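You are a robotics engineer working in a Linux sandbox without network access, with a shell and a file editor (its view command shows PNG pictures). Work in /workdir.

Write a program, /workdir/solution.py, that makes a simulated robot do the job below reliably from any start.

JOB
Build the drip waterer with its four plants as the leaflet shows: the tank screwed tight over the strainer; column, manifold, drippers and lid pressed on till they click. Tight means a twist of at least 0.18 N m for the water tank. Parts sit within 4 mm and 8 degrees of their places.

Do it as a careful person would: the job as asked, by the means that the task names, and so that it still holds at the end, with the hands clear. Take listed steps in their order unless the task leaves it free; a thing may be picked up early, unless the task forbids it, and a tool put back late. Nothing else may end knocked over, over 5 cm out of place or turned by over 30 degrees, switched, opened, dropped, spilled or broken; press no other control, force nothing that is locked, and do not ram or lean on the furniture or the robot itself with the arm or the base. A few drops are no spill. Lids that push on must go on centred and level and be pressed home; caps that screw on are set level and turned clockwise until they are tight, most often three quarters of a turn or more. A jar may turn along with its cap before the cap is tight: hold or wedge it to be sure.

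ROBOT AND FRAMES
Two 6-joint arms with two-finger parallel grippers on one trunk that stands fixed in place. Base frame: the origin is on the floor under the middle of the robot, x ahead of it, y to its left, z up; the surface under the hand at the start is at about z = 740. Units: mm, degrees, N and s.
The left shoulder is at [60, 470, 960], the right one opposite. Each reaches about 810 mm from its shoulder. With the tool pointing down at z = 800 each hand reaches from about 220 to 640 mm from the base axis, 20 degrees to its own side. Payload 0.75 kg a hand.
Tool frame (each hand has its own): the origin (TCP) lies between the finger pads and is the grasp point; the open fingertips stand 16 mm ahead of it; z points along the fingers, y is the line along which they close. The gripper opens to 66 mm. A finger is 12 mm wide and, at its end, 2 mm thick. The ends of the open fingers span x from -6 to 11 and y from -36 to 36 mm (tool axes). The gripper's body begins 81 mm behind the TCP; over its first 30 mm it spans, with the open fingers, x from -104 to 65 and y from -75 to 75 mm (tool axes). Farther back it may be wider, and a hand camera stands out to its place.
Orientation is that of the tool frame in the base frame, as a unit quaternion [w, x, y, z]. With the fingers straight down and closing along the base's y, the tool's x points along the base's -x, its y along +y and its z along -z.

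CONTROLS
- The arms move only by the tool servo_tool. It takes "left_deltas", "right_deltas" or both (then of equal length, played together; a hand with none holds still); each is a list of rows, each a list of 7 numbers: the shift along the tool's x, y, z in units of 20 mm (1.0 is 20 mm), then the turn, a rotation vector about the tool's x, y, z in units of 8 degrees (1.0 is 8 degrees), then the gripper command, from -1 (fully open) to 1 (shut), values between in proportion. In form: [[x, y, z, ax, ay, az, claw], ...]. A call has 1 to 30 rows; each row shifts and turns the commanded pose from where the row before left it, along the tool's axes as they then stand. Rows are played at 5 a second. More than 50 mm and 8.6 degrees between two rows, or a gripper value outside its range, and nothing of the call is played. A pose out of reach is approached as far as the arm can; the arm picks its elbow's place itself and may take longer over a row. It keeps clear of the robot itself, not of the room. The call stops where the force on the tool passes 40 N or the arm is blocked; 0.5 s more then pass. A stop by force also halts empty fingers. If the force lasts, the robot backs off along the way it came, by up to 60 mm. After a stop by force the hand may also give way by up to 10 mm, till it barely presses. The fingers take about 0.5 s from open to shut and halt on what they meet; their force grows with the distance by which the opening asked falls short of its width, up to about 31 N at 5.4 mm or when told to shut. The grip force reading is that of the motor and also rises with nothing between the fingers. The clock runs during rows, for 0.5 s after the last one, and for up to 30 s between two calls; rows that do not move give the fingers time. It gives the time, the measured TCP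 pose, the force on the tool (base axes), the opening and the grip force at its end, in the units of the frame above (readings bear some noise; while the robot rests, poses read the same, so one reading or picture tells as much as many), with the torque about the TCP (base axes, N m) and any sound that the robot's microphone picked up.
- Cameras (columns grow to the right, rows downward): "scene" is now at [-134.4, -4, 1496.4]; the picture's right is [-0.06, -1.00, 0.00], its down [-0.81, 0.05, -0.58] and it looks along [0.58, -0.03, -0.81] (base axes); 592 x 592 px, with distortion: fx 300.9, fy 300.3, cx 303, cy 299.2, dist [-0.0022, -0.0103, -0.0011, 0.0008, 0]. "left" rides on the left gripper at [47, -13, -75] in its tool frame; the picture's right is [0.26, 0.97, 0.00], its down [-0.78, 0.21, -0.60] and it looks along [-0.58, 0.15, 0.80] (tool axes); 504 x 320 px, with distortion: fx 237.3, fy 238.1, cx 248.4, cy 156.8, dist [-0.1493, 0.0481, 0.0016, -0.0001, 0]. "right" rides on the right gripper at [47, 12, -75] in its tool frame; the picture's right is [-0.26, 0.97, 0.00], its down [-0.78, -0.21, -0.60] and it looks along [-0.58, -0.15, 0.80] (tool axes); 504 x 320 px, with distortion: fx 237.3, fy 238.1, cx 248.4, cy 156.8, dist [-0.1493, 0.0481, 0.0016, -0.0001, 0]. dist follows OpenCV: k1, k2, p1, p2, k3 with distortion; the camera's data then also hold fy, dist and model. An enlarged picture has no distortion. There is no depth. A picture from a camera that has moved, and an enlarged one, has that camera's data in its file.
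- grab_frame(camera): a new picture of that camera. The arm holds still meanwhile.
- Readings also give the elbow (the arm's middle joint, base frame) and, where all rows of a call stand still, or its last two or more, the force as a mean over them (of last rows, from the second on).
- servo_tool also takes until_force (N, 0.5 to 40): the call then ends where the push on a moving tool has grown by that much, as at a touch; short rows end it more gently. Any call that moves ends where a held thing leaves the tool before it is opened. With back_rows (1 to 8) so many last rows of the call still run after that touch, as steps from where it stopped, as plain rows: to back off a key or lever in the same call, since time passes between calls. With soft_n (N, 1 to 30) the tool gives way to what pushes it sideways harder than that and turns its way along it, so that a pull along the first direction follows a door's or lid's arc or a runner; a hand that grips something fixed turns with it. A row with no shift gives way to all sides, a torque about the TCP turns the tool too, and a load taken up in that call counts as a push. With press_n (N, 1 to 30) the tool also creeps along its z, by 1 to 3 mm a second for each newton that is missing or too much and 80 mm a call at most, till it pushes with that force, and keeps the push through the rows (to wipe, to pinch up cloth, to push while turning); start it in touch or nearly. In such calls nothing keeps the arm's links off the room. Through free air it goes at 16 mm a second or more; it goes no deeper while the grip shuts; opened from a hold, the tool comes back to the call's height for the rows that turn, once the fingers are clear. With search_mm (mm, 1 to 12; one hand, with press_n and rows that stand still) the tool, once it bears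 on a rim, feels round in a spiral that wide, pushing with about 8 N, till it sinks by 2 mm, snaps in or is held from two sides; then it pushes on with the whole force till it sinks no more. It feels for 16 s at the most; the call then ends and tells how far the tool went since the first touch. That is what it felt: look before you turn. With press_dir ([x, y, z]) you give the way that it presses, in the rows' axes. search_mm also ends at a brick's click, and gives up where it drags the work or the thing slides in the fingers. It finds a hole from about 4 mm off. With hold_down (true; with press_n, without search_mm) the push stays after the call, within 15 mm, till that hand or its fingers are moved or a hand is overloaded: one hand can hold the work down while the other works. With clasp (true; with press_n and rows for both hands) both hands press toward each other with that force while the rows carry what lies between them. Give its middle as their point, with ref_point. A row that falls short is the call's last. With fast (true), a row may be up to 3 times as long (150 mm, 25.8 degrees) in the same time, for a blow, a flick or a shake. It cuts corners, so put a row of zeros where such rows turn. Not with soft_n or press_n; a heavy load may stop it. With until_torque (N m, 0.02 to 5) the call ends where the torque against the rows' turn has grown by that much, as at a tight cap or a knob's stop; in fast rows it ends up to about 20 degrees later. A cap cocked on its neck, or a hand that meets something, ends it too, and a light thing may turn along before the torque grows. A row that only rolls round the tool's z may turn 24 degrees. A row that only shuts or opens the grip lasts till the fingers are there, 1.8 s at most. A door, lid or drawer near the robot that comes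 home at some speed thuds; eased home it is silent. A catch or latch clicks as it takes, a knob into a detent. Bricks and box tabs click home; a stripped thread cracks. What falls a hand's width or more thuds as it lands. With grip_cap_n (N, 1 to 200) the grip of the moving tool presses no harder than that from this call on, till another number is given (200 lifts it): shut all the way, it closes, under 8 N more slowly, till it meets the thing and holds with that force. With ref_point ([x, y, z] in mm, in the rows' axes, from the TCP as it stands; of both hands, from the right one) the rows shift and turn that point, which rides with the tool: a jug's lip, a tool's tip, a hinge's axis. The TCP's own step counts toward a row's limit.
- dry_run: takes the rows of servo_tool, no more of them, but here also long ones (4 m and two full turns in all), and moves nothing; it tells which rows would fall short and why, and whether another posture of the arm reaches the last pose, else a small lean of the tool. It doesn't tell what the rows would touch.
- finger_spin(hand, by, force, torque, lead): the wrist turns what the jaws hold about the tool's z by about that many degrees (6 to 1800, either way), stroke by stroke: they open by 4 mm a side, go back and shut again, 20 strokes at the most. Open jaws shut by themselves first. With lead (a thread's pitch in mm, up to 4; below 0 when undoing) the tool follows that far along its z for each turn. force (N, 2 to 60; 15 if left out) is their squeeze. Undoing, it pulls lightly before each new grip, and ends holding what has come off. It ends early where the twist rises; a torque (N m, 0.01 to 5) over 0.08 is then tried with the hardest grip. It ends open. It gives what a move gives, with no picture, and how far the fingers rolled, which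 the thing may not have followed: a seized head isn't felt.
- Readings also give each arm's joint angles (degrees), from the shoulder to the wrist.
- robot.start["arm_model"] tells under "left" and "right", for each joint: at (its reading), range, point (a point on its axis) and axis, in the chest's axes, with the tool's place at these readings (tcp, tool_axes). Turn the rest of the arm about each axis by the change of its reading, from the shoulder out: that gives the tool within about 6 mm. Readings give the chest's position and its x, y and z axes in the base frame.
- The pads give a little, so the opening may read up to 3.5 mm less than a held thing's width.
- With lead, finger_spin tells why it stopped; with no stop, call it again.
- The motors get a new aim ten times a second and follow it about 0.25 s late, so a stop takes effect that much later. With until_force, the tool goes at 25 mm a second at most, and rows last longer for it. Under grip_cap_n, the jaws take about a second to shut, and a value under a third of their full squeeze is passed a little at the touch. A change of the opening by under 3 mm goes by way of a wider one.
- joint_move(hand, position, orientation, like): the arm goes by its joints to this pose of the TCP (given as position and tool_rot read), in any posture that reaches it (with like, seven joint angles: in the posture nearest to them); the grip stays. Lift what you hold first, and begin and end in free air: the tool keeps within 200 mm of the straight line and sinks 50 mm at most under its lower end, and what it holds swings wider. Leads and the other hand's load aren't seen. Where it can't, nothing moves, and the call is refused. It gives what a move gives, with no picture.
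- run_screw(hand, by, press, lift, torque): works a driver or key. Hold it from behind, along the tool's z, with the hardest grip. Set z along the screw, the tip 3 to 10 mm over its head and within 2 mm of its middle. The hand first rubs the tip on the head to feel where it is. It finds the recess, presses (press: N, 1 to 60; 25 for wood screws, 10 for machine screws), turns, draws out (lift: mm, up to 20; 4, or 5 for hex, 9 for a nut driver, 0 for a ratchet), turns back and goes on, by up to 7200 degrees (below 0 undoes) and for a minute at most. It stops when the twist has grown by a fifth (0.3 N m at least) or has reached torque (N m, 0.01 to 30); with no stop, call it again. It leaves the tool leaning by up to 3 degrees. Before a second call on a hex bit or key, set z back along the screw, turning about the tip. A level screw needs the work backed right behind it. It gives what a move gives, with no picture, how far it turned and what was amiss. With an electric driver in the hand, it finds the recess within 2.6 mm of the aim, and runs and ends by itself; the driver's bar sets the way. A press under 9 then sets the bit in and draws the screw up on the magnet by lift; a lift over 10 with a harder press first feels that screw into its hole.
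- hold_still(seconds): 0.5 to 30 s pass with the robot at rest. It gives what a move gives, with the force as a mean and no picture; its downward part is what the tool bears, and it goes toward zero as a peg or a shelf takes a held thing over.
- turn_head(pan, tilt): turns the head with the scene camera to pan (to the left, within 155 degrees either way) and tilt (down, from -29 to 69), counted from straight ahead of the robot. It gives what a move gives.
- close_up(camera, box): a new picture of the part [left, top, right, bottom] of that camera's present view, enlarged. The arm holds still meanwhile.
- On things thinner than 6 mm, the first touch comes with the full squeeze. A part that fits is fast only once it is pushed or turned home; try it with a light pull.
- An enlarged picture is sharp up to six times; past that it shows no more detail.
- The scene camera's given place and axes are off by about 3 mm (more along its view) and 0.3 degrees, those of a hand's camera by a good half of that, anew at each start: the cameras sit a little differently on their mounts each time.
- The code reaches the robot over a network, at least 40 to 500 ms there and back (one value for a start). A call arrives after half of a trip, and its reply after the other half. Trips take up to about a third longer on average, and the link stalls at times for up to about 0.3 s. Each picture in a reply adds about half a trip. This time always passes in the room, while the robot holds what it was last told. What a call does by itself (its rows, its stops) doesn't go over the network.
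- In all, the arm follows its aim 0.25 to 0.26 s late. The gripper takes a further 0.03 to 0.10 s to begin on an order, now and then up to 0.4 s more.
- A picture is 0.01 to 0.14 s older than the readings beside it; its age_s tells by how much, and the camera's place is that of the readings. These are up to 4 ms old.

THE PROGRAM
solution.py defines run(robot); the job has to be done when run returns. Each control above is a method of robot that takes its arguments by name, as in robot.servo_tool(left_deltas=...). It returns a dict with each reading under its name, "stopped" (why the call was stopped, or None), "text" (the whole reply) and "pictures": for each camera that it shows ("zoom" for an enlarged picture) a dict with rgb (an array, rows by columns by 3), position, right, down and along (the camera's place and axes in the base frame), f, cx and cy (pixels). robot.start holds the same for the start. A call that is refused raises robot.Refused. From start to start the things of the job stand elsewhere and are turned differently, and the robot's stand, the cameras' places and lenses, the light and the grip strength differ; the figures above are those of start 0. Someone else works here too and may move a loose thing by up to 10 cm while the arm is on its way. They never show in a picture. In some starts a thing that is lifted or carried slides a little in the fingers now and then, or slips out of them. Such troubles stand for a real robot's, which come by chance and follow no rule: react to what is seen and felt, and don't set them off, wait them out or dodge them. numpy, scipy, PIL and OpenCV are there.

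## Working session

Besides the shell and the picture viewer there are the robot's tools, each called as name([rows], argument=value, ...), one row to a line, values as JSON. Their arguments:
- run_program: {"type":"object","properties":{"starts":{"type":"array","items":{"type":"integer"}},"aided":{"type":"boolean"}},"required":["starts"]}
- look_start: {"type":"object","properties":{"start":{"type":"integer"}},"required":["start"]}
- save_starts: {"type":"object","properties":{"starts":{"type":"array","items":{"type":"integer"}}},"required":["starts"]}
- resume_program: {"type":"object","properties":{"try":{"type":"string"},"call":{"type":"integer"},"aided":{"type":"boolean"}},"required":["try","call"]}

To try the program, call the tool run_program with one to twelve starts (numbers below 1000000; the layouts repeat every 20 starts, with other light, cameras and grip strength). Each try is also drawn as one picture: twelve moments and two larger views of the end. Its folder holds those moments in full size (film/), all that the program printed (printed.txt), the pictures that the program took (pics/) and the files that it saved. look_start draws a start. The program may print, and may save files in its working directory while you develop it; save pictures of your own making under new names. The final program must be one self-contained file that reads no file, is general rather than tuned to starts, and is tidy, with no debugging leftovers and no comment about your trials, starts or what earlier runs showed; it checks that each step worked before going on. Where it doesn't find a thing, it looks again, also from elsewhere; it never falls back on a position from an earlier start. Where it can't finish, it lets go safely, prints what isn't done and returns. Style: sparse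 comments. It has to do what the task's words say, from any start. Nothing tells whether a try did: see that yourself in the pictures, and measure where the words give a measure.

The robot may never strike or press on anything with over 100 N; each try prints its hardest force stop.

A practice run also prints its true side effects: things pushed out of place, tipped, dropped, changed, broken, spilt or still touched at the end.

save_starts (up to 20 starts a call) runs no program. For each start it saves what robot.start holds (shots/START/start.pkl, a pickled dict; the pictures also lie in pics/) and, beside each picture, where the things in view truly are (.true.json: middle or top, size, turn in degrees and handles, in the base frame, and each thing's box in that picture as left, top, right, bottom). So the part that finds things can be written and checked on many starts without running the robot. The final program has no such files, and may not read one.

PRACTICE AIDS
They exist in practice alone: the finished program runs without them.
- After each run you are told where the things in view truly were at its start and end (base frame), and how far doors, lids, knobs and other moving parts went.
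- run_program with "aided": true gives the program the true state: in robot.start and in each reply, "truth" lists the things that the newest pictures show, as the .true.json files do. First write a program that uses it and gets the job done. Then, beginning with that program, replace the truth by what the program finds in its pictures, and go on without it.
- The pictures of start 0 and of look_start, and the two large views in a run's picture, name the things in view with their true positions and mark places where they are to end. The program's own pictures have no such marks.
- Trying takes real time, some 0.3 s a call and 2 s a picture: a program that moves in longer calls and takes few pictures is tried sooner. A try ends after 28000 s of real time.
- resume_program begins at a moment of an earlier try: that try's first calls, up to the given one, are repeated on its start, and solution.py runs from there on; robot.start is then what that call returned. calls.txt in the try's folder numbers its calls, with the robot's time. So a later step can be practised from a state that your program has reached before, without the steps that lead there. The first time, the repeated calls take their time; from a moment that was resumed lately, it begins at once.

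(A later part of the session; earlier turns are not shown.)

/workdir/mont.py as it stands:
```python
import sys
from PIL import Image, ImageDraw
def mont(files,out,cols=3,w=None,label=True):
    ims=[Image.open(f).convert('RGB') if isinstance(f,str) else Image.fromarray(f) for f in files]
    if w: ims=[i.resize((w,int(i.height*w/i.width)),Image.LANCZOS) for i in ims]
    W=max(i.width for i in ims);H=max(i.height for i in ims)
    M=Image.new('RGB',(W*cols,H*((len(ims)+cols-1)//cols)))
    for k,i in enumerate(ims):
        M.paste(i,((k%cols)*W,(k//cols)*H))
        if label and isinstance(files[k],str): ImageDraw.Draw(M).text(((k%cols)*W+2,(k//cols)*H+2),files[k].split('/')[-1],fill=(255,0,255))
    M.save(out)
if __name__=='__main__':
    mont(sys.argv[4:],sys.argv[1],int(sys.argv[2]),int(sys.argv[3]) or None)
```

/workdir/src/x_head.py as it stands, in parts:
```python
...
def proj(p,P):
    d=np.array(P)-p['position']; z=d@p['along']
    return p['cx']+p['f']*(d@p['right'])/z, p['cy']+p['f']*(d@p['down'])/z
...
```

run_program(starts=[0,8], aided=true)

```text
start 0: the program ran to its end; ended at 186 s after 124 calls; force stops 0; side effects: none; picture: runs/006_start0/film.png
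truly, at the start (base frame, mm): potted jade plant middle [479.0, 347.0, 783.0], turned -89.0 degrees; potted jade plant middle [480.0, 267.0, 783.0], turned -89.0 degrees; potted jade plant middle [579.0, 348.0, 783.0], turned -89.0 degrees; potted jade plant middle [580.0, 268.0, 783.0], turned -89.0 degrees; yellow strainer middle [411.0, -424.0, 778.0], turned -84.0 degrees; square column middle [531.0, 192.0, 797.0], turned -89.0 degrees; cross manifold middle [558.0, -348.0, 768.0], turned -84.0 degrees; red dripper middle [390.0, -225.0, 772.0], turned -84.0 degrees; red dripper middle [395.0, -275.0, 772.0], turned -84.0 degrees; red dripper middle [400.0, -324.0, 772.0], turned -84.0 degrees; red dripper middle [405.0, -374.0, 772.0], turned -84.0 degrees; water tank middle [599.0, -203.0, 789.0], turned -84.0 degrees; tank lid middle [479.0, -216.0, 763.0], turned -84.0 degrees; waterer parts board middle [510.0, -313.0, 758.0], turned -84.0 degrees; waterer base middle [525.0, -15.0, 757.0], turned -90.0 degrees; waterer pot board middle [530.0, 267.0, 754.0], turned -89.0 degrees
truly, at the end (base frame, mm): potted jade plant middle [479.0, 347.0, 783.0], turned -89.0 degrees; potted jade plant middle [480.0, 267.0, 783.0], turned -89.0 degrees; potted jade plant middle [579.0, 348.0, 783.0], turned -89.0 degrees; potted jade plant middle [580.0, 268.0, 783.0], turned -89.0 degrees; yellow strainer middle [411.0, -424.0, 778.0], turned -84.0 degrees; square column middle [531.0, 192.0, 797.0], turned -89.0 degrees; cross manifold middle [558.0, -348.0, 768.0], turned -84.0 degrees; red dripper middle [390.0, -225.0, 772.0], turned -84.0 degrees; red dripper middle [395.0, -275.0, 772.0], turned -84.0 degrees; red dripper middle [400.0, -324.0, 772.0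], turned -84.0 degrees; red dripper middle [405.0, -374.0, 772.0], turned -84.0 degrees; water tank middle [599.0, -203.0, 789.0], turned -84.0 degrees; tank lid middle [479.0, -216.0, 763.0], turned -84.0 degrees; waterer parts board middle [510.0, -313.0, 758.0], turned -84.0 degrees; waterer pot board middle [530.0, 267.0, 754.0], turned -89.0 degrees
real 133.59867978096008

start 8: the program ran to its end; ended at 140 s after 112 calls; force stops 0; side effects: none; picture: runs/006_start8/film.png
truly, at the start (base frame, mm): potted jade plant middle [460.0, 354.0, 783.0], turned -94.0 degrees; potted jade plant middle [454.0, 274.0, 783.0], turned -94.0 degrees; potted jade plant middle [560.0, 347.0, 783.0], turned -94.0 degrees; potted jade plant middle [554.0, 267.0, 783.0], turned -94.0 degrees; yellow strainer middle [397.0, -424.0, 778.0], turned -94.0 degrees; square column middle [499.0, 196.0, 797.0], turned -94.0 degrees; cross manifold middle [556.0, -375.0, 768.0], turned -94.0 degrees; red dripper middle [411.0, -224.0, 772.0], turned -94.0 degrees; red dripper middle [407.0, -274.0, 772.0], turned -94.0 degrees; red dripper middle [404.0, -324.0, 772.0], turned -94.0 degrees; red dripper middle [400.0, -374.0, 772.0], turned -94.0 degrees; water tank middle [620.0, -239.0, 789.0], turned -94.0 degrees; tank lid middle [500.0, -231.0, 763.0], turned -94.0 degrees; waterer parts board middle [514.0, -332.0, 758.0], turned -94.0 degrees; waterer base middle [525.0, -15.0, 757.0], turned -90.0 degrees; waterer pot board middle [504.0, 270.0, 754.0], turned -94.0 degrees
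truly, at the end (base frame, mm): potted jade plant middle [460.0, 354.0, 783.0], turned -94.0 degrees; potted jade plant middle [454.0, 274.0, 783.0], turned -94.0 degrees; potted jade plant middle [560.0, 347.0, 783.0], turned -94.0 degrees; potted jade plant middle [554.0, 267.0, 783.0], turned -94.0 degrees; yellow strainer middle [397.0, -424.0, 778.0], turned -94.0 degrees; square column middle [499.0, 196.0, 797.0], turned -94.0 degrees; cross manifold middle [556.0, -375.0, 768.0], turned -94.0 degrees; red dripper middle [411.0, -224.0, 772.0], turned -94.0 degrees; red dripper middle [407.0, -274.0, 772.0], turned -94.0 degrees; red dripper middle [404.0, -324.0, 772.0], turned -94.0 degrees; red dripper middle [400.0, -374.0, 772.0], turned -94.0 degrees; water tank middle [620.0, -239.0, 789.0], turned -94.0 degrees; tank lid middle [500.0, -231.0, 763.0], turned -94.0 degrees; waterer parts board middle [514.0, -332.0, 758.0], turned -94.0 degrees; waterer pot board middle [504.0, 270.0, 754.0], turned -94.0 degrees
real 105.2739999294281
```

```bash
cd /workdir; rm -rf runs/005*; python3 -c "
import pickle
from mont import mont
log,pics=pickle.load(open('runs/006_start0/log.pkl','rb'))
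print([(i,p['tag'],p['pic']['rgb'].shape[:2],p['pic']['f']) for i,p in enumerate(pics) if p['tag']!='view'])
import numpy as np
mont([(255*(p['pic']['rgb']/255.)**.6).astype('uint8') for p in pics if p['tag'][:3] in('sid','top')],'v/a.png',3)
mont([p['pic']['rgb'] for p in pics if p['tag'][:3] in('vie','shu','zoo')][:9],'v/b.png',3,450)
"
```

```text
[(0, 'full', (592, 592), 300.9), (1, 'base', (592, 592), 2337.1), (2, 'pots', (592, 592), 1972.3), (3, 'parts', (592, 592), 1387.5), (4, 'man', (592, 592), 3173.7), (5, 'tank', (592, 592), 3559.2), (6, 'col', (592, 592), 3553.0), (7, 'sideright', (592, 592), 1480.0), (8, 'sideright', (592, 592), 2959.9), (9, 'top', (592, 592), 1480.0), (10, 'top', (592, 592), 2539.7), (11, 'shut', (320, 504), 237.3), (13, 'zoomsq', (319, 504), 211.5), (14, 'zoomfull', (319, 504), 210.0), (30, 'sideleft', (592, 592), 1478.9), (31, 'sideleft', (592, 592), 2959.9), (33, 'zoomsq', (319, 504), 211.5), (34, 'zoomfull', (319, 504), 210.0)]
```

View /workdir/v/a.png

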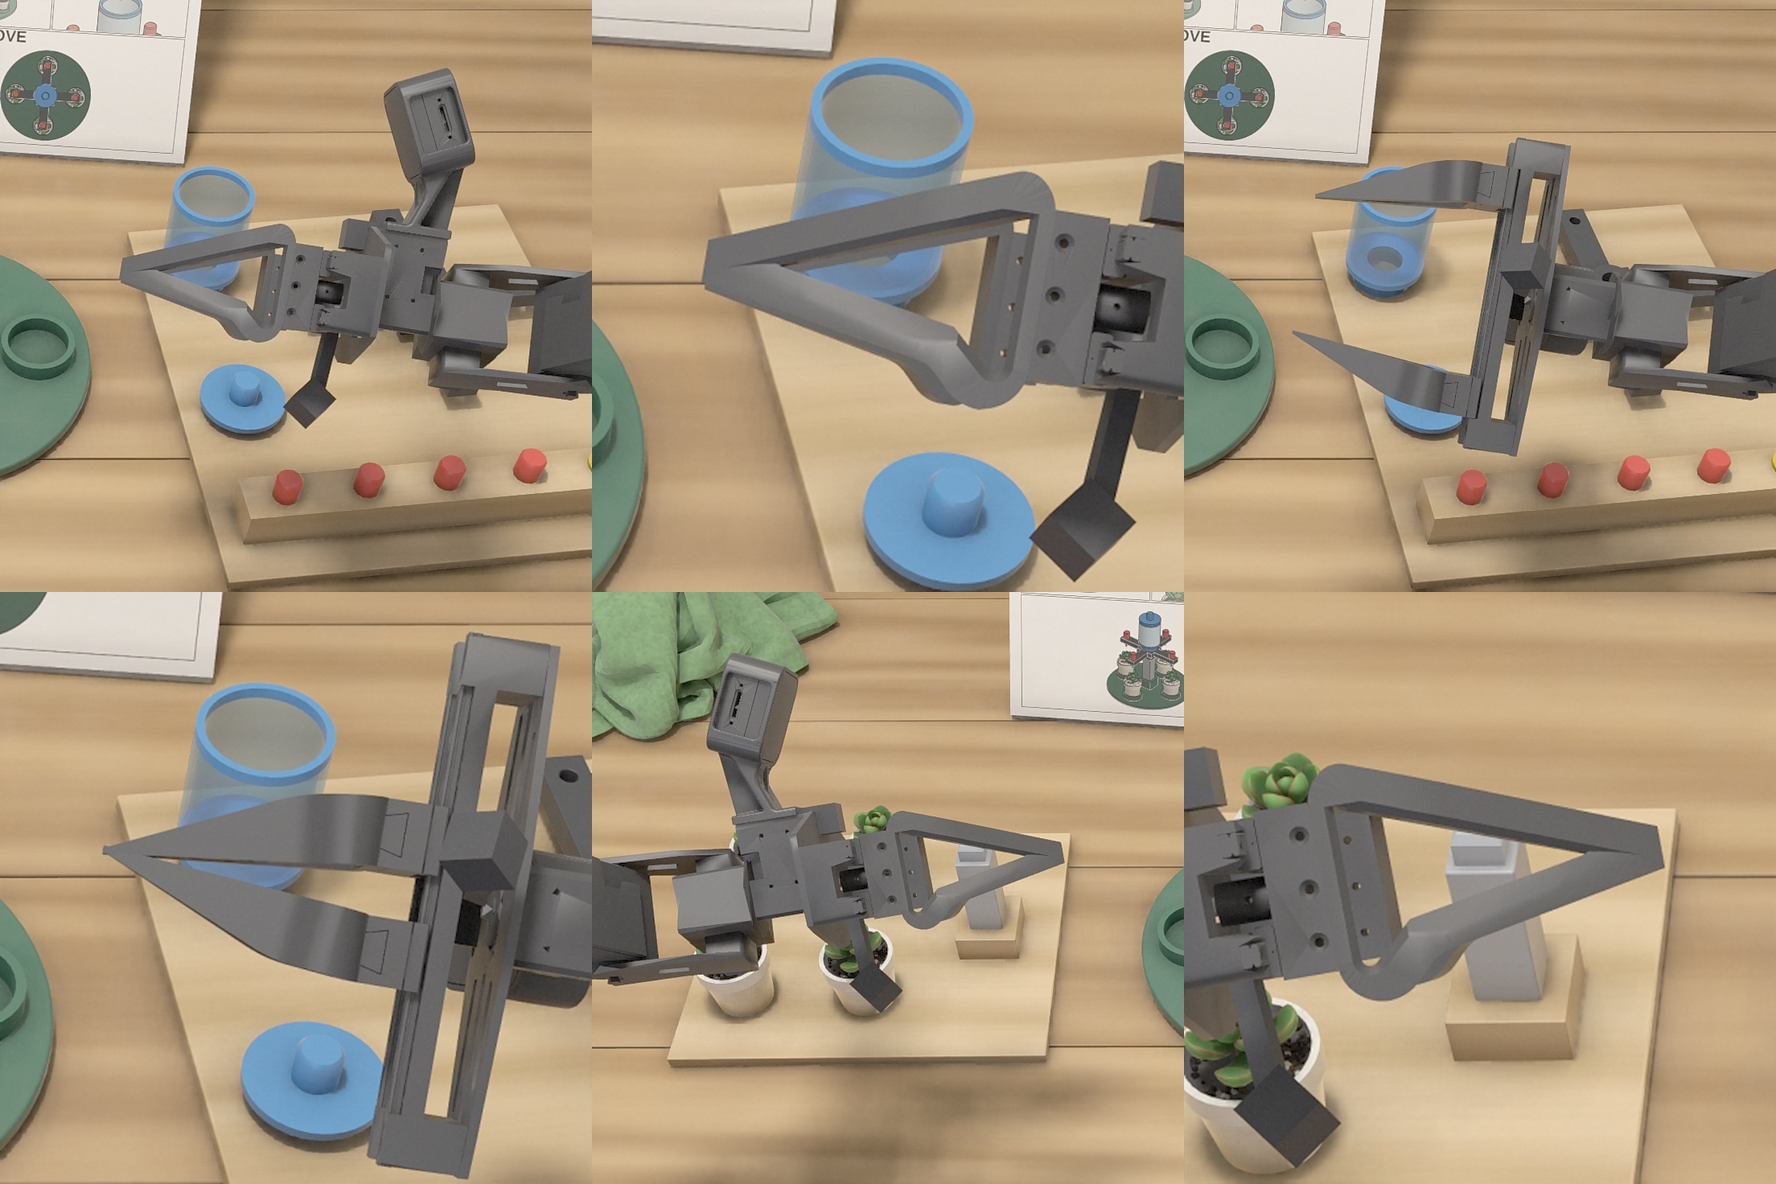

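View /workdir/v/b.png

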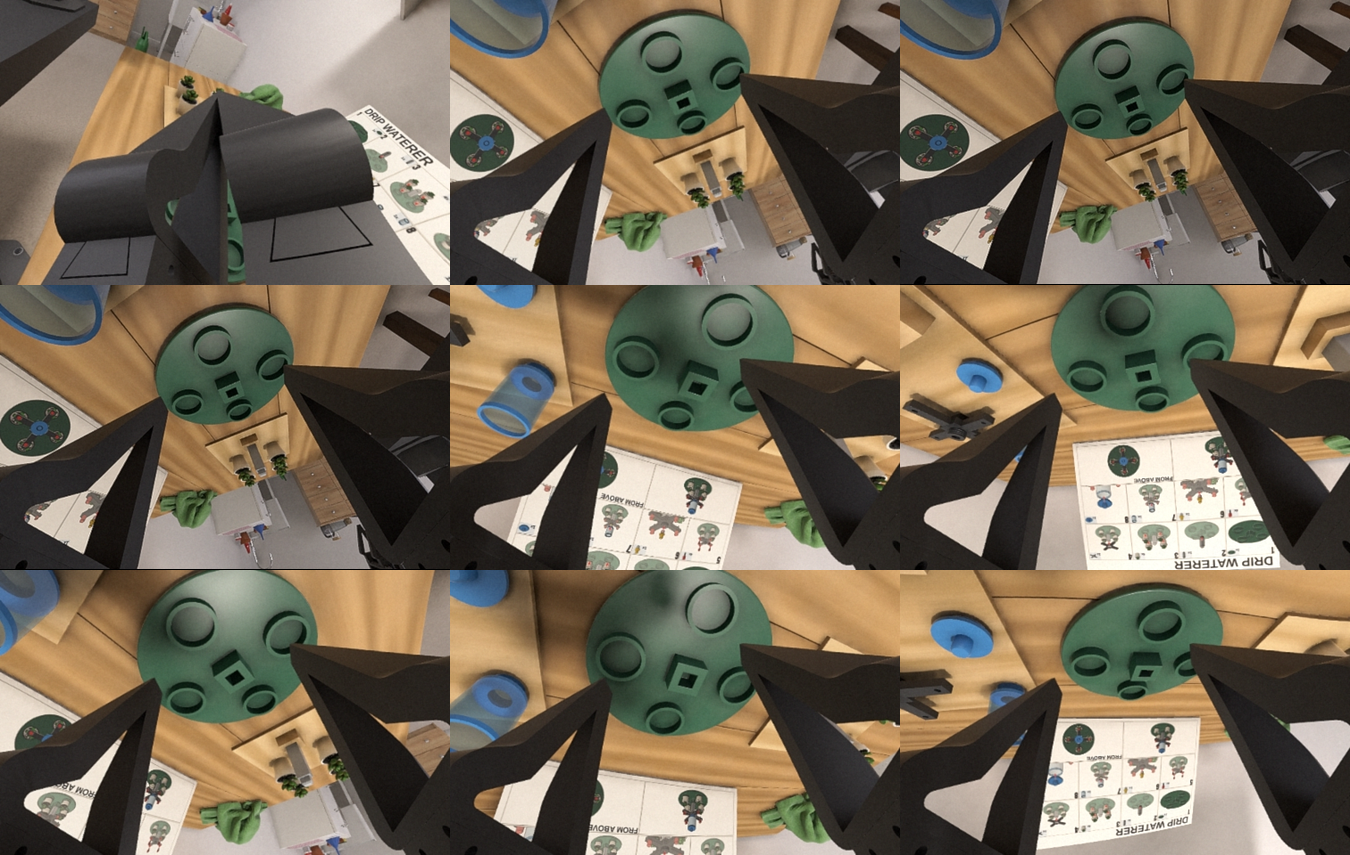

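```bash
cd /workdir
cat > src/a_math.py <<'EOF'
"""Builds the drip waterer: column, pots, manifold, drippers, strainer, tank, lid.

Parts and hands are located by fitting edge models to the pictures of the head
and hand cameras; the same fits teach each arm how far it is from its readings.
"""
import cv2
import numpy as np
from scipy.spatial import ConvexHull
from scipy.spatial.transform import Rotation

UP = np.array([0.0, 0.0, 1.0])
DEG = np.pi / 180


class Trouble(Exception):
    """A step did not work."""


# ---------------------------------------------------------------- geometry

def norm(v):
    return float(np.linalg.norm(v))


def unit(v):
    return v / np.maximum(np.linalg.norm(v, axis=-1, keepdims=True), 1e-9)


def rot(vector):
    return cv2.Rodrigues(np.array(vector, float))[0]


def rotvec(matrix):
    return Rotation.from_matrix(matrix).as_rotvec()


def pose(position=(0, 0, 0), axes=None):
    T = np.eye(4)
    T[:3, 3] = position
    if axes is not None:
        T[:3, :3] = axes
    return T


def upright(position, yaw=0.0):
    return pose(position, rot(UP * yaw * DEG))


def inverse(T):
    return pose(-T[:3, :3].T @ T[:3, 3], T[:3, :3].T)


def apply(T, points):
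    return np.asarray(points, float) @ T[:3, :3].T + T[:3, 3]


def shifted(T, by):
    return pose(T[:3, 3] + by, T[:3, :3])


def nudged(T, twist):
    """T shifted, and turned about its own origin, in its parent's axes."""
    return pose(T[:3, 3] + twist[:3], rot(twist[3:]) @ T[:3, :3])


def twist_to(A, B):
    return np.r_[B[:3, 3] - A[:3, 3], rotvec(B[:3, :3] @ A[:3, :3].T)]


def yaw_of(T):
    return np.arctan2(T[1, 0] - T[0, 1], T[0, 0] + T[1, 1]) / DEG


def tilt_of(T):
    return np.arccos(np.clip(T[2, 2], -1, 1)) / DEG


def wrap(angle, period=360.0):
    return (angle + period / 2) % period - period / 2


def leaning(heading, lean):
    """Tool axes with the fingers closing level, `lean` degrees from straight down."""
    return rot(UP * heading * DEG) @ rot([0, -lean * DEG, 0]) @ np.diag([-1.0, 1.0, -1.0])


def spread(x, y, z, rx, ry, rz):
    """Covariance of a twist, from deviations in mm and degrees."""
    return np.diag(np.array([x, y, z, rx * DEG, ry * DEG, rz * DEG]) ** 2)


EOF
cat > src/b_shapes.py <<'EOF'
# ------------------------------------------------------------------ shapes

ANY, GREEN, GREY, WHITE, BLACK, RED, YELLOW, BLUE, WOOD, LEAF = range(10)
EDGE_STEP = 1.0


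class Shape:
    """Sample points on a part's edges, and the convex solids that can hide them."""

    def __init__(self):
        self.edges, self.cones, self.solids = [], [], []

    def line(self, a, b, tint):
        self.edges.append(line_samples(np.array(a, float), np.array(b, float), tint))
        return self

    def circle(self, z, r, tint, at=(0, 0)):
        a = np.linspace(0, 2 * np.pi, int(2 * np.pi * r / EDGE_STEP), endpoint=False)
        c, s, o = np.cos(a), np.sin(a), np.zeros_like(a)
        self.edges.append(np.c_[at[0] + r * c, at[1] + r * s, o + z, -s, c, o, o + tint])
        return self

    def frame(self, z, half, tint, at=(0, 0)):
        corners = rectangle(z, half, at)
        for k in range(4):
            self.line(corners[k - 1], corners[k], tint)
        return self

    def solid(self, vertices):
        vertices = np.array(vertices, float)
        planes = np.unique(ConvexHull(vertices).equations.round(5), axis=0)
        middle = vertices.mean(0)
        self.solids.append((planes, middle, np.linalg.norm(vertices - middle, axis=1).max(), vertices))
        return self

    def cone(self, z0, r0, z1, r1, tint=None, at=(0, 0), rims=(True, True), opaque=True):
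        if opaque:
            a = np.arange(20) * np.pi / 10
            self.solid([[at[0] + r * np.cos(t), at[1] + r * np.sin(t), z]
                        for z, r in ((z0, r0), (z1, r1)) for t in a])
        if tint is not None:
            self.cones.append((z0, r0, z1, r1, tint, np.array(at, float)))
            for drawn, z, r in zip(rims, (z0, z1), (r0, r1)):
                if drawn:
                    self.circle(z, r, tint, at)
        return self

    def block(self, z0, half0, z1, half1, tint=None, at=(0, 0), rims=(True, True)):
        low, high = rectangle(z0, half0, at), rectangle(z1, half1, at)
        self.solid(np.r_[low, high])
        if tint is not None:
            for a, b in zip(low, high):
                self.line(a, b, tint)
            for drawn, z, half in zip(rims, (z0, z1), (half0, half1)):
                if drawn:
                    self.frame(z, half, tint, at)
        return self

    def samples(self, eye):
        """Rows of point, tangent and tint: the edges, and the outlines seen from `eye`."""
        rows = [np.zeros((0, 7))] + self.edges
        for z0, r0, z1, r1, tint, at in self.cones:
            away = eye[:2] - at
            cos = (r0 + (r1 - r0) * (eye[2] - z0) / (z1 - z0)) / max(norm(away), 1e-6)
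            if abs(cos) < 0.98:
                for side in (-1, 1):
                    a = np.arctan2(away[1], away[0]) + side * np.arccos(cos)
                    out = np.array([np.cos(a), np.sin(a)])
                    rows.append(line_samples(np.r_[at + r0 * out, z0], np.r_[at + r1 * out, z1], tint))
        return np.concatenate(rows)

    def hides(self, eye, points, grow=-0.15):
        rays = eye - points
        length = np.linalg.norm(rays, axis=1)
        rays = rays / length[:, None]
        hidden = np.zeros(len(points), bool)
        for planes, middle, radius, _ in self.solids:
            along = np.clip(((middle - points) * rays).sum(1), 0, length)
            miss = np.linalg.norm(points + along[:, None] * rays - middle, axis=1)
            near = np.flatnonzero((miss < radius + grow + 1) & ~hidden)
            if len(near):
                rate = rays[near] @ planes[:, :3].T + 1e-9
                t = (grow - points[near] @ planes[:, :3].T - planes[:, 3]) / rate
                enter = np.where(rate < 0, t, 0).max(1)
                leave = np.minimum(np.where(rate > 0, t, np.inf).min(1), length[near])
                hidden[near] = leave > np.maximum(enter, 0)
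        return hidden

    def distance(self, points):
        """A lower bound of each point's distance from the solids; below 0 inside."""
        return np.min([(points @ p[:, :3].T + p[:, 3]).max(1) for p, *_ in self.solids], axis=0)

    def vertices(self):
        return np.concatenate([s[3] for s in self.solids])


def line_samples(a, b, tint):
    n = max(1, int(norm(b - a) / EDGE_STEP))
    t = (np.arange(n)[:, None] + 0.5) / n
    return np.c_[a + t * (b - a), np.tile(np.r_[unit(b - a), tint], (n, 1))]


def rectangle(z, half, at):
    a, b = np.broadcast_to(half, 2)
    return np.array([[at[0] + i * a, at[1] + j * b, z] for i, j in ((1, 1), (-1, 1), (-1, -1), (1, -1))], float)


def compass(radius):
    return [(radius, 0), (0, radius), (-radius, 0), (0, -radius)]


EOF
cat > src/c_parts.py <<'EOF'
def base_shape():
    s = Shape().cone(0, 106, 8, 106, GREEN, rims=(False, True))
    s.block(8, 17, 34, 17, GREEN).frame(34, 8.3, GREEN)
    for at in compass(70):
        s.cone(8, 24.7, 20, 24.7, GREEN, at).circle(20, 20.7, GREEN, at)
    return s


def column_shape():
    s = Shape().block(0, 6, 3, 8, GREY).block(3, 8, 18, 8, GREY, rims=(False, False))
    return s.block(18, 11, 78, 11, GREY).block(78, 8, 89, 8, GREY).block(89, 8, 92, 6, GREY, rims=(False, True))


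def pot_shape():
    s = Shape().cone(0, 17.5, 33, 21.5, ANY, rims=(True, False)).cone(33, 23, 42, 23, WHITE)
    return s.circle(42, 20.5, WHITE).cone(44, 19, 68, 17)


def manifold_shape():
    s = Shape().block(0, 14, 14, 14, BLACK, rims=(True, False)).block(14, 20, 28, 20, BLACK)
    for at in compass(51):
        half = (31, 9) if at[0] else (9, 31)
        s.block(16, half, 28, half, BLACK, at)
    for at in compass(70):
        s.circle(28, 3.5, BLACK, at)
    return s.cone(28, 14, 38, 14, BLACK, rims=(False, True)).circle(38, 6.5, BLACK)


def dripper_shape():
    s = Shape().cone(0, 1, 8, 3.2, BLACK, rims=(False, False)).cone(8, 3.2, 26, 3.2, BLACK, rims=(False, False))
    return s.cone(26, 8, 42, 8, RED)


def strainer_shape():
    s = Shape().cone(0, 4, 4, 6, ANY, rims=(True, False)).cone(4, 6, 17, 6, ANY, rims=(False, False))
    return s.cone(17, 10.5, 20, 10.5, YELLOW).cone(20, 6, 37, 6, YELLOW)


def tank_shape():
    s = Shape().cone(0, 20, 12, 20, BLUE, rims=(True, False)).cone(12, 27, 16, 27, BLUE)
    s.circle(16, 12, BLUE).circle(80, 23.7, BLUE)
    return s.cone(76, 27, 80, 27, BLUE, opaque=False).cone(16, 27, 76, 27, ANY, rims=(False, False), opaque=False)


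def lid_shape():
    s = Shape().cone(0, 20, 10, 23.5, BLUE, rims=(True, False))
    return s.cone(10, 27.5, 14, 27.5, BLUE).cone(14, 9, 28, 9, BLUE)


def pot_board_shape():
    return Shape().block(0, (100, 120), 9, (100, 120), WOOD).block(9, 21, 29, 21, WOOD, (0, -75))


def parts_board_shape():
    s = Shape().block(0, (150, 140), 9, (150, 140), WOOD)
    return s.block(9, (15, 120), 37, (15, 120), WOOD, (-110, 0))


def hand_shape(gap):
    s = Shape()
    for side in (-1, 1):
        s.solid([[x, side * (gap / 2 + y), z]
                 for z, xs, thick in ((16, (-2.5, 9), 2), (-50, (-29, 27), 20), (-62, (-29, 27), 22))
                 for x in xs for y in (0, thick)])
    s.block(-111, (33, 75), -81, (33, 75)).block(-200, 30, -111, 30)
    return s.block(-140, (40, 22), -100, (40, 22), at=(-70, 0))


EOF
cat > src/d_vision.py <<'EOF'
# ------------------------------------------------------------------ vision

class Body:
    """A rigid thing whose pose is given in its parent's frame, or in the base frame."""

    def __init__(self, name, shape=None, local=None, parent=None):
        self.name, self.shape, self.parent = name, shape, parent
        self.local = np.eye(4) if local is None else local
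        self.halo = -0.15

    @property
    def pose(self):
        return self.local if self.parent is None else self.parent.pose @ self.local

    @property
    def at(self):
        return self.pose[:3, 3].copy()

    def attach(self, parent):
        T = self.pose
        self.parent, self.local = parent, T if parent is None else inverse(parent.pose) @ T

    def rides_on(self, other):
        return self is other or (self.parent is not None and self.parent.rides_on(other))


def ramp(x, zero, one):
    return np.clip((x - zero) / (one - zero), 0, 1)


def tint_maps(rgb):
    """How well each pixel fits each tint, from 0 to 1."""
    r, g, b = np.moveaxis(np.log(rgb + 6), 2, 0)
    u, v, light = r - g, b - g, rgb.max(2)
    neutral = ramp(abs(u), 0.38, 0.22) * ramp(v, -0.55, -0.3) * ramp(v, 0.45, 0.3)
    maps = {
        ANY: np.ones_like(u),
        GREEN: ramp(u, -0.05, -0.22) * ramp(v, 0.12, -0.02) * ramp(v - u, -0.45, -0.2),
        GREY: neutral * ramp(light, 30, 55),
        WHITE: ramp(abs(u), 0.45, 0.3) * ramp(v, -0.7, -0.45) * ramp(light, 45, 80),
        BLACK: ramp(light, 115, 80) * ramp(abs(u), 0.45, 0.28) * ramp(v, -0.65, -0.4),
        RED: ramp(u, 0.55, 0.8) * ramp(v, -0.7, -0.45),
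        YELLOW: ramp(v, -0.75, -1.05) * ramp(u, -0.1, 0.05) * ramp(u, 0.55, 0.42) * ramp(light, 50, 80),
        BLUE: ramp(v - u, 0.25, 0.5) * ramp(v, -0.05, 0.1),
        WOOD: ramp(u - v, 0.15, 0.3) * ramp(u, 0.7, 0.55) * ramp(u, -0.05, 0.05),
        LEAF: ramp(u, -0.05, -0.2) * ramp(v - u, -0.2, -0.4),
    }
    return np.array([maps[k] for k in range(len(maps))], np.float32)


class View:
    """One undistorted picture of a camera."""

    BINS = 8

    def __init__(self, camera, picture):
        self.camera, self.f = camera, picture["f"]
        self.centre = np.array([picture["cx"], picture["cy"]], float) - PIXEL_ORIGIN
        raw = np.asarray(picture["rgb"], np.float32)
        self.rgb = cv2.GaussianBlur(raw, (0, 0), 0.8)
        self.size = np.array(raw.shape[1::-1])
        self.tints = tint_maps(self.rgb)
        self.beside = np.array([cv2.dilate(t, np.ones((5, 5))) for t in self.tints])
        smooth = cv2.GaussianBlur(raw, (0, 0), 1.2)
        gx, gy = (cv2.Sobel(smooth, -1, i, 1 - i, scale=1 / 8) for i in (1, 0))
        xx, xy, yy = (gx * gx).mean(2), (gx * gy).mean(2), (gy * gy).mean(2)
        self.floor = 0.5 + 0.008 * smooth.mean(2) + np.sqrt(np.percentile(xx + yy, 25))
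        oriented = []
        for a in np.arange(self.BINS) * np.pi / self.BINS:
            across = np.maximum(np.cos(a) ** 2 * xx + np.sin(2 * a) * xy + np.sin(a) ** 2 * yy, 0)
            slope = np.maximum(np.sqrt(across) - 1.5 * np.sqrt(np.maximum(xx + yy - across, 0)), 0)
            oriented.append(slope ** 2 / (slope ** 2 + self.floor ** 2))
        self.oriented = np.array(oriented, np.float32)
        self.blurred = {}

    def project(self, points):
        p = apply(inverse(self.camera.pose), points)
        return self.centre + self.f * p[..., :2] / np.maximum(p[..., 2:], 1e-3)

    def on_level(self, pixel, z):
        T = self.camera.pose
        ray = T[:3, :3] @ np.r_[(pixel - self.centre) / self.f, 1]
        return T[:3, 3] + ray * (z - T[2, 3]) / ray[2]

    def coarse(self, level):
        """Edge and tint maps, each pixel standing for 2**level pixels."""
        if level not in self.blurred:
            k = 2 ** level

            def shrink(m):
                wide = cv2.dilate(m, np.ones((k | 1, k | 1)))
                return cv2.blur(wide, (2 * k + 1, 2 * k + 1))[::k, ::k]
            self.blurred[level] = [np.array([shrink(m) for m in maps]) for maps in (self.oriented, self.beside)]
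        return self.blurred[level]

    def nearest_edges(self, pixels, normals, tints, reach):
        """Offset along each normal to the likeliest edge, and how much to trust it."""
        steps = np.arange(-np.ceil(reach) - 1.5, np.ceil(reach) + 1.6, 0.5)
        line = pixels[:, None] + steps[None, :, None] * normals[:, None]
        sideways = (normals[:, ::-1] * [-1, 1])[:, None]
        rows = [cv2.remap(self.rgb, (line + k * sideways).astype(np.float32), None, cv2.INTER_LINEAR,
                          borderMode=cv2.BORDER_REPLICATE) for k in (-1.5, 0, 1.5)]
        profile = sum(rows) / 3
        slope = np.sqrt(((profile[:, 2:] - profile[:, :-2]) ** 2).mean(2))
        askew = np.sqrt(((rows[2] - rows[0])[:, 2:-2] ** 2).mean(2)) / 3
        before, here, after = slope[:, :-2], slope[:, 1:-1], slope[:, 2:]
        col, row = np.moveaxis(np.clip(np.rint(line[:, 2:-2]), 0, self.size - 1).astype(int), 2, 0)
        trust = (ramp(here / self.floor[row, col], 0.5, 1.6) * ramp(askew / (here + 1e-6), 0.7, 0.35)
                 * self.beside[tints[:, None], row, col] * ((here >= before) & (here > after)))
        offset = steps[2:-2] + 0.25 * np.clip((after - before) / np.maximum(2 * here - before - after, 1e-6), -1, 1)
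        best = np.argmax(trust * here ** 0.25 * np.exp(-(offset / reach) ** 2 * 2), axis=1)
        index = np.arange(len(best))
        return offset[index, best], trust[index, best]


class Trace:
    """The visible edge points of some bodies in one view."""

    def __init__(self, view, bodies, screens):
        self.view, self.bodies = view, bodies
        eye, rows = view.camera.at, []
        for k, body in enumerate(bodies):
            s = body.shape.samples(apply(inverse(body.pose), eye))
            a, b = (view.project(apply(body.pose, s[:, :3] + d * s[:, 3:6])) for d in (0, EDGE_STEP))
            keep = (np.arange(len(s)) * 0.618034) % 1 < np.linalg.norm(b - a, axis=1) / 4
            keep &= ((a > 4) & (a < view.size - 5)).all(1)
            rows.append(np.c_[s[keep], np.full(keep.sum(), k)])
        self.take(np.concatenate(rows))
        points, hidden = self.points(), np.zeros(len(self.rows), bool)
        for body in set(bodies) | set(screens):
            back = inverse(body.pose)
            hidden |= body.shape.hides(apply(back, eye), apply(back, points), body.halo)
        self.take(self.rows[~hidden])

    def take(self, rows):
        self.rows, self.tints, self.owner = rows, rows[:, 6].astype(int), rows[:, 7].astype(int)

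    def points(self, ahead=0.0):
        T = np.array([b.pose for b in self.bodies])[self.owner]
        return np.einsum("nij,nj->ni", T[:, :3, :3], self.rows[:, :3] + ahead * self.rows[:, 3:6]) + T[:, :3, 3]

    def linearise(self, free):
        """Pixels, edge normals, and the pixels' rates of change with the free bodies' twists."""
        view, points = self.view, self.points()
        pixels = view.project(points)
        normals = unit(view.project(self.points(0.1)) - pixels)[:, ::-1] * [-1, 1]
        axes = view.camera.pose[:3, :3]
        p = (points - view.camera.at) @ axes
        rate = view.f / p[:, 2, None, None] * (axes.T[:2] - (p[:, :2] / p[:, 2:])[:, :, None] * axes[:, 2])
        blocks = []
        for body in free:
            sign = np.array([b.rides_on(body) for b in self.bodies], float) - view.camera.rides_on(body)
            frame = np.eye(3) if body.parent is None else body.parent.pose[:3, :3]
            turn = np.cross((points - body.at)[:, None], rate)
            blocks.append(np.concatenate([rate @ frame, turn @ frame], 2) * sign[self.owner, None, None])
        return pixels, normals, np.concatenate(blocks, 2)


class Fit:
    """Moves the free bodies, within their covariances, till their edges lie on the pictures' edges."""

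    NOISE = 1.5

    def __init__(self, sights, free, screens=(), search=True):
        self.sights, self.free, self.screens = sights, list(free), screens
        self.origin = [b.local.copy() for b in self.free]
        roots = []
        for k, body in enumerate(self.free):
            w, v = np.linalg.eigh(free[body])
            block = np.zeros((6 * len(free), 6))
            block[6 * k:6 * k + 6] = v * np.sqrt(np.maximum(w, 0))
            roots.append(block[:, w > 1e-12])
        self.root = np.concatenate(roots, 1)
        self.x = np.zeros(self.root.shape[1])
        starts = [self.x] + (self.search() if search else [])
        ends = [(self.refine(x), self.x) for x in starts]
        self.score = self.refine(max(ends, key=lambda e: e[0])[1], (2, 1.5))

    def place(self, x):
        self.x = x
        for body, T, twist in zip(self.free, self.origin, (self.root @ x).reshape(-1, 6)):
            body.local = nudged(T, twist)

    def undo(self):
        self.place(0 * self.x)

    def traces(self):
        found = [Trace(view, bodies, self.screens) for view, bodies in self.sights]
        return [t for t in found if len(t.rows)]

    def search(self, count=500, rounds=7, runs=2):
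        """Cross-entropy search on ever finer edge maps."""
        rng, tables, found = np.random.default_rng(0), [], []
        for t in self.traces():
            share = np.minimum(1, 110 / np.bincount(t.owner).clip(1))
            t.take(t.rows[rng.random(len(t.rows)) < share[t.owner]])
            pixels, normals, rate = t.linearise(self.free)
            bins = np.rint(np.arctan2(normals[:, 1], normals[:, 0]) * View.BINS / np.pi).astype(int) % View.BINS
            tables.append((t, pixels.astype(np.float32), bins, (rate @ self.root).astype(np.float32)))
        for _ in range(runs if tables else 0):
            mean, cov = self.x, np.eye(len(self.x)) * 1.3
            for _ in range(rounds):
                xs = mean + rng.standard_normal((count, len(mean))) @ np.linalg.cholesky(cov).T
                score = -0.25 * (xs ** 2).sum(1)
                for t, pixels, bins, rate in tables:
                    moves = (rate.reshape(-1, len(mean)) @ xs.T.astype(np.float32)).reshape(-1, 2, count)
                    level = int(np.clip(np.log2(moves.std(2).mean() / 1.5 + 1e-6), 0, 3))
                    edges, tints = t.view.coarse(level)
                    at = ((pixels[:, :, None] + moves) / 2 ** level + 0.5).astype(np.int32)
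                    col, row = at[:, 0].clip(0, edges.shape[2] - 1), at[:, 1].clip(0, edges.shape[1] - 1)
                    score += (edges[bins[:, None], row, col] * tints[t.tints[:, None], row, col]).sum(0)
                elite = xs[np.argsort(-score)[:count // 12]]
                mean, cov = elite.mean(0), 0.85 * np.atleast_2d(np.cov(elite.T)) + 0.15 * cov
            found.append(mean)
        return found

    def refine(self, x, reaches=(5, 4, 3, 2.5, 2, 1.5)):
        self.place(x)
        traces = self.traces()
        for reach in reaches:
            self.information = np.zeros((len(self.root),) * 2)
            pull, self.tally = np.zeros(len(self.root)), []
            for t in traces:
                pixels, normals, rate = t.linearise(self.free)
                offset, trust = t.view.nearest_edges(pixels, normals, t.tints, reach)
                weight = trust * np.maximum(1 - (offset / (reach + 0.5)) ** 2, 0) ** 2
                J = np.einsum("ni,nij->nj", normals, rate) / self.NOISE
                self.information += J.T @ (J * weight[:, None])
                pull += J.T @ (weight * offset) / self.NOISE
                self.tally.append((t, weight))
            stiffness = self.root.T @ self.information @ self.root + np.eye(len(x))
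            self.place(self.x + np.linalg.solve(stiffness, self.root.T @ pull - self.x))
        self.posterior = self.root @ np.linalg.solve(stiffness, self.root.T)
        return sum((w - 0.25).sum() for _, w in self.tally) - 0.5 * self.x @ self.x

    def support(self, body=None, view=None):
        """The share of the expected edge points that were found, and how many were expected."""
        weights = [np.zeros(0)]
        for t, weight in self.tally:
            if view in (None, t.view):
                weights += [weight[t.owner == k] for k, b in enumerate(t.bodies) if body in (None, b)]
        weights = np.concatenate(weights)
        return weights.sum() / max(len(weights), 1), len(weights)

    def covariance(self, body):
        k = 6 * self.free.index(body)
        return self.posterior[k:k + 6, k:k + 6]


PIXEL_ORIGIN = 0.0


def camera_pose(picture):
    axes = np.array([picture["right"], picture["down"], picture["along"]], float).T
    return pose(picture["position"], Rotation.from_matrix(axes).as_matrix())


EOF
cat > lib.py <<'EOF'
import pickle,time,glob,sys
for _f in sorted(glob.glob('/workdir/src/[a-w]_*.py')): exec(compile(open(_f).read(),_f,'exec'))
from mont import mont
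np.set_printoptions(suppress=True,linewidth=200,precision=2)
def draw(fit,k=2,gamma=.7):
    out=[]
    for t,w in fit.tally:
        im=cv2.resize((255*(t.view.rgb/255)**gamma).astype('uint8'),None,fx=k,fy=k,interpolation=cv2.INTER_CUBIC)
        for p,ww in zip(t.view.project(t.points()),w):
            cv2.circle(im,tuple(int(c) for c in np.rint(((p+.5)*k-.5)*16)),16,(0,255,0) if ww>.4 else (255,0,255),-1,cv2.LINE_AA,4)
        out.append(im)
    return out
EOF
cat > t1.py <<'EOF'
from lib import *
SH={'potted jade plant':pot_shape,'yellow strainer':strainer_shape,'square column':column_shape,'cross manifold':manifold_shape,'red dripper':dripper_shape,'water tank':tank_shape,'tank lid':lid_shape,'waterer parts board':parts_board_shape,'waterer base':base_shape,'waterer pot board':pot_board_shape}
def world(truth):
    return [Body(t['name'],SH[t['name']](),upright([*t['centre'][:2],t['foot_top_z'][0]],t['yaw']+90)) for t in truth if t['name'] in SH]
def survey(log,pics):
    W=world(log[0]['r']['truth'])
    cam=Body('scene',local=camera_pose(pics[1]['pic']))
    V=[View(cam,p['pic']) for p in pics[1:7] if p['cam']=='scene']
    f=Fit([(v,W) for v in V[:3]],{cam:spread(3,3,3,.3,.3,.3)})
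    f=Fit([(v,W) for v in V],{cam:spread(3,3,3,.3,.3,.3),**{b:spread(.3,.3,0,0,0,.3) for b in W if 'base' not in b.name}},search=False)
    return W,cam,f
if __name__=='__main__':
  for s in [8,0]:
    log,pics=pickle.load(open(f'runs/006_start{s}/log.pkl','rb'))
    t=time.time(); W,cam,f=survey(log,pics); print(time.time()-t)
    d=twist_to(camera_pose(pics[1]['pic']),cam.pose); print(d[:3],d[3:]/DEG,[(b.name[-6:],round(float(f.support(b)[0]),2)) for b in W])
    print(pics[0]['pic']['f'],pics[0]['pic']['cx'],pics[0]['pic']['cy'],[int(b) for b in pics[1]['box']],[pics[1]['pic'][k] for k in ('f','cx','cy')])
  D=draw(f,1.5); mont([D[0][100:-100],D[1][100:-100],D[2][100:-100],D[3][100:-100]],'v/a.png',2)
EOF
python3 t1.py
```

```text
2.016038179397583
[-0.73 -1.1   0.22] [-0.03 -0.13  0.01] [(' plant', 0.78), (' plant', 0.75), (' plant', 0.78), (' plant', 0.71), ('rainer', 0.73), ('column', 0.64), ('nifold', 0.38), ('ripper', 0.6), ('ripper', 0.59), ('ripper', 0.55), ('ripper', 0.59), ('r tank', 0.57), ('nk lid', 0.83), (' board', 0.8), ('r base', 0.34), (' board', 0.66)]
265.2 303.0 299.2 [269, 265, 345, 341] [2058.9, 264.7, 266.2]
2.050725221633911
[-1.91 -0.23  2.16] [ 0.02  0.18 -0.08] [(' plant', 0.78), (' plant', 0.74), (' plant', 0.79), (' plant', 0.69), ('rainer', 0.76), ('column', 0.71), ('nifold', 0.33), ('ripper', 0.61), ('ripper', 0.63), ('ripper', 0.6), ('ripper', 0.55), ('r tank', 0.55), ('nk lid', 0.83), (' board', 0.77), ('r base', 0.3), (' board', 0.65)]
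300.9 303.0 299.2 [269, 265, 345, 341] [2337.1, 264.8, 266.1]
```

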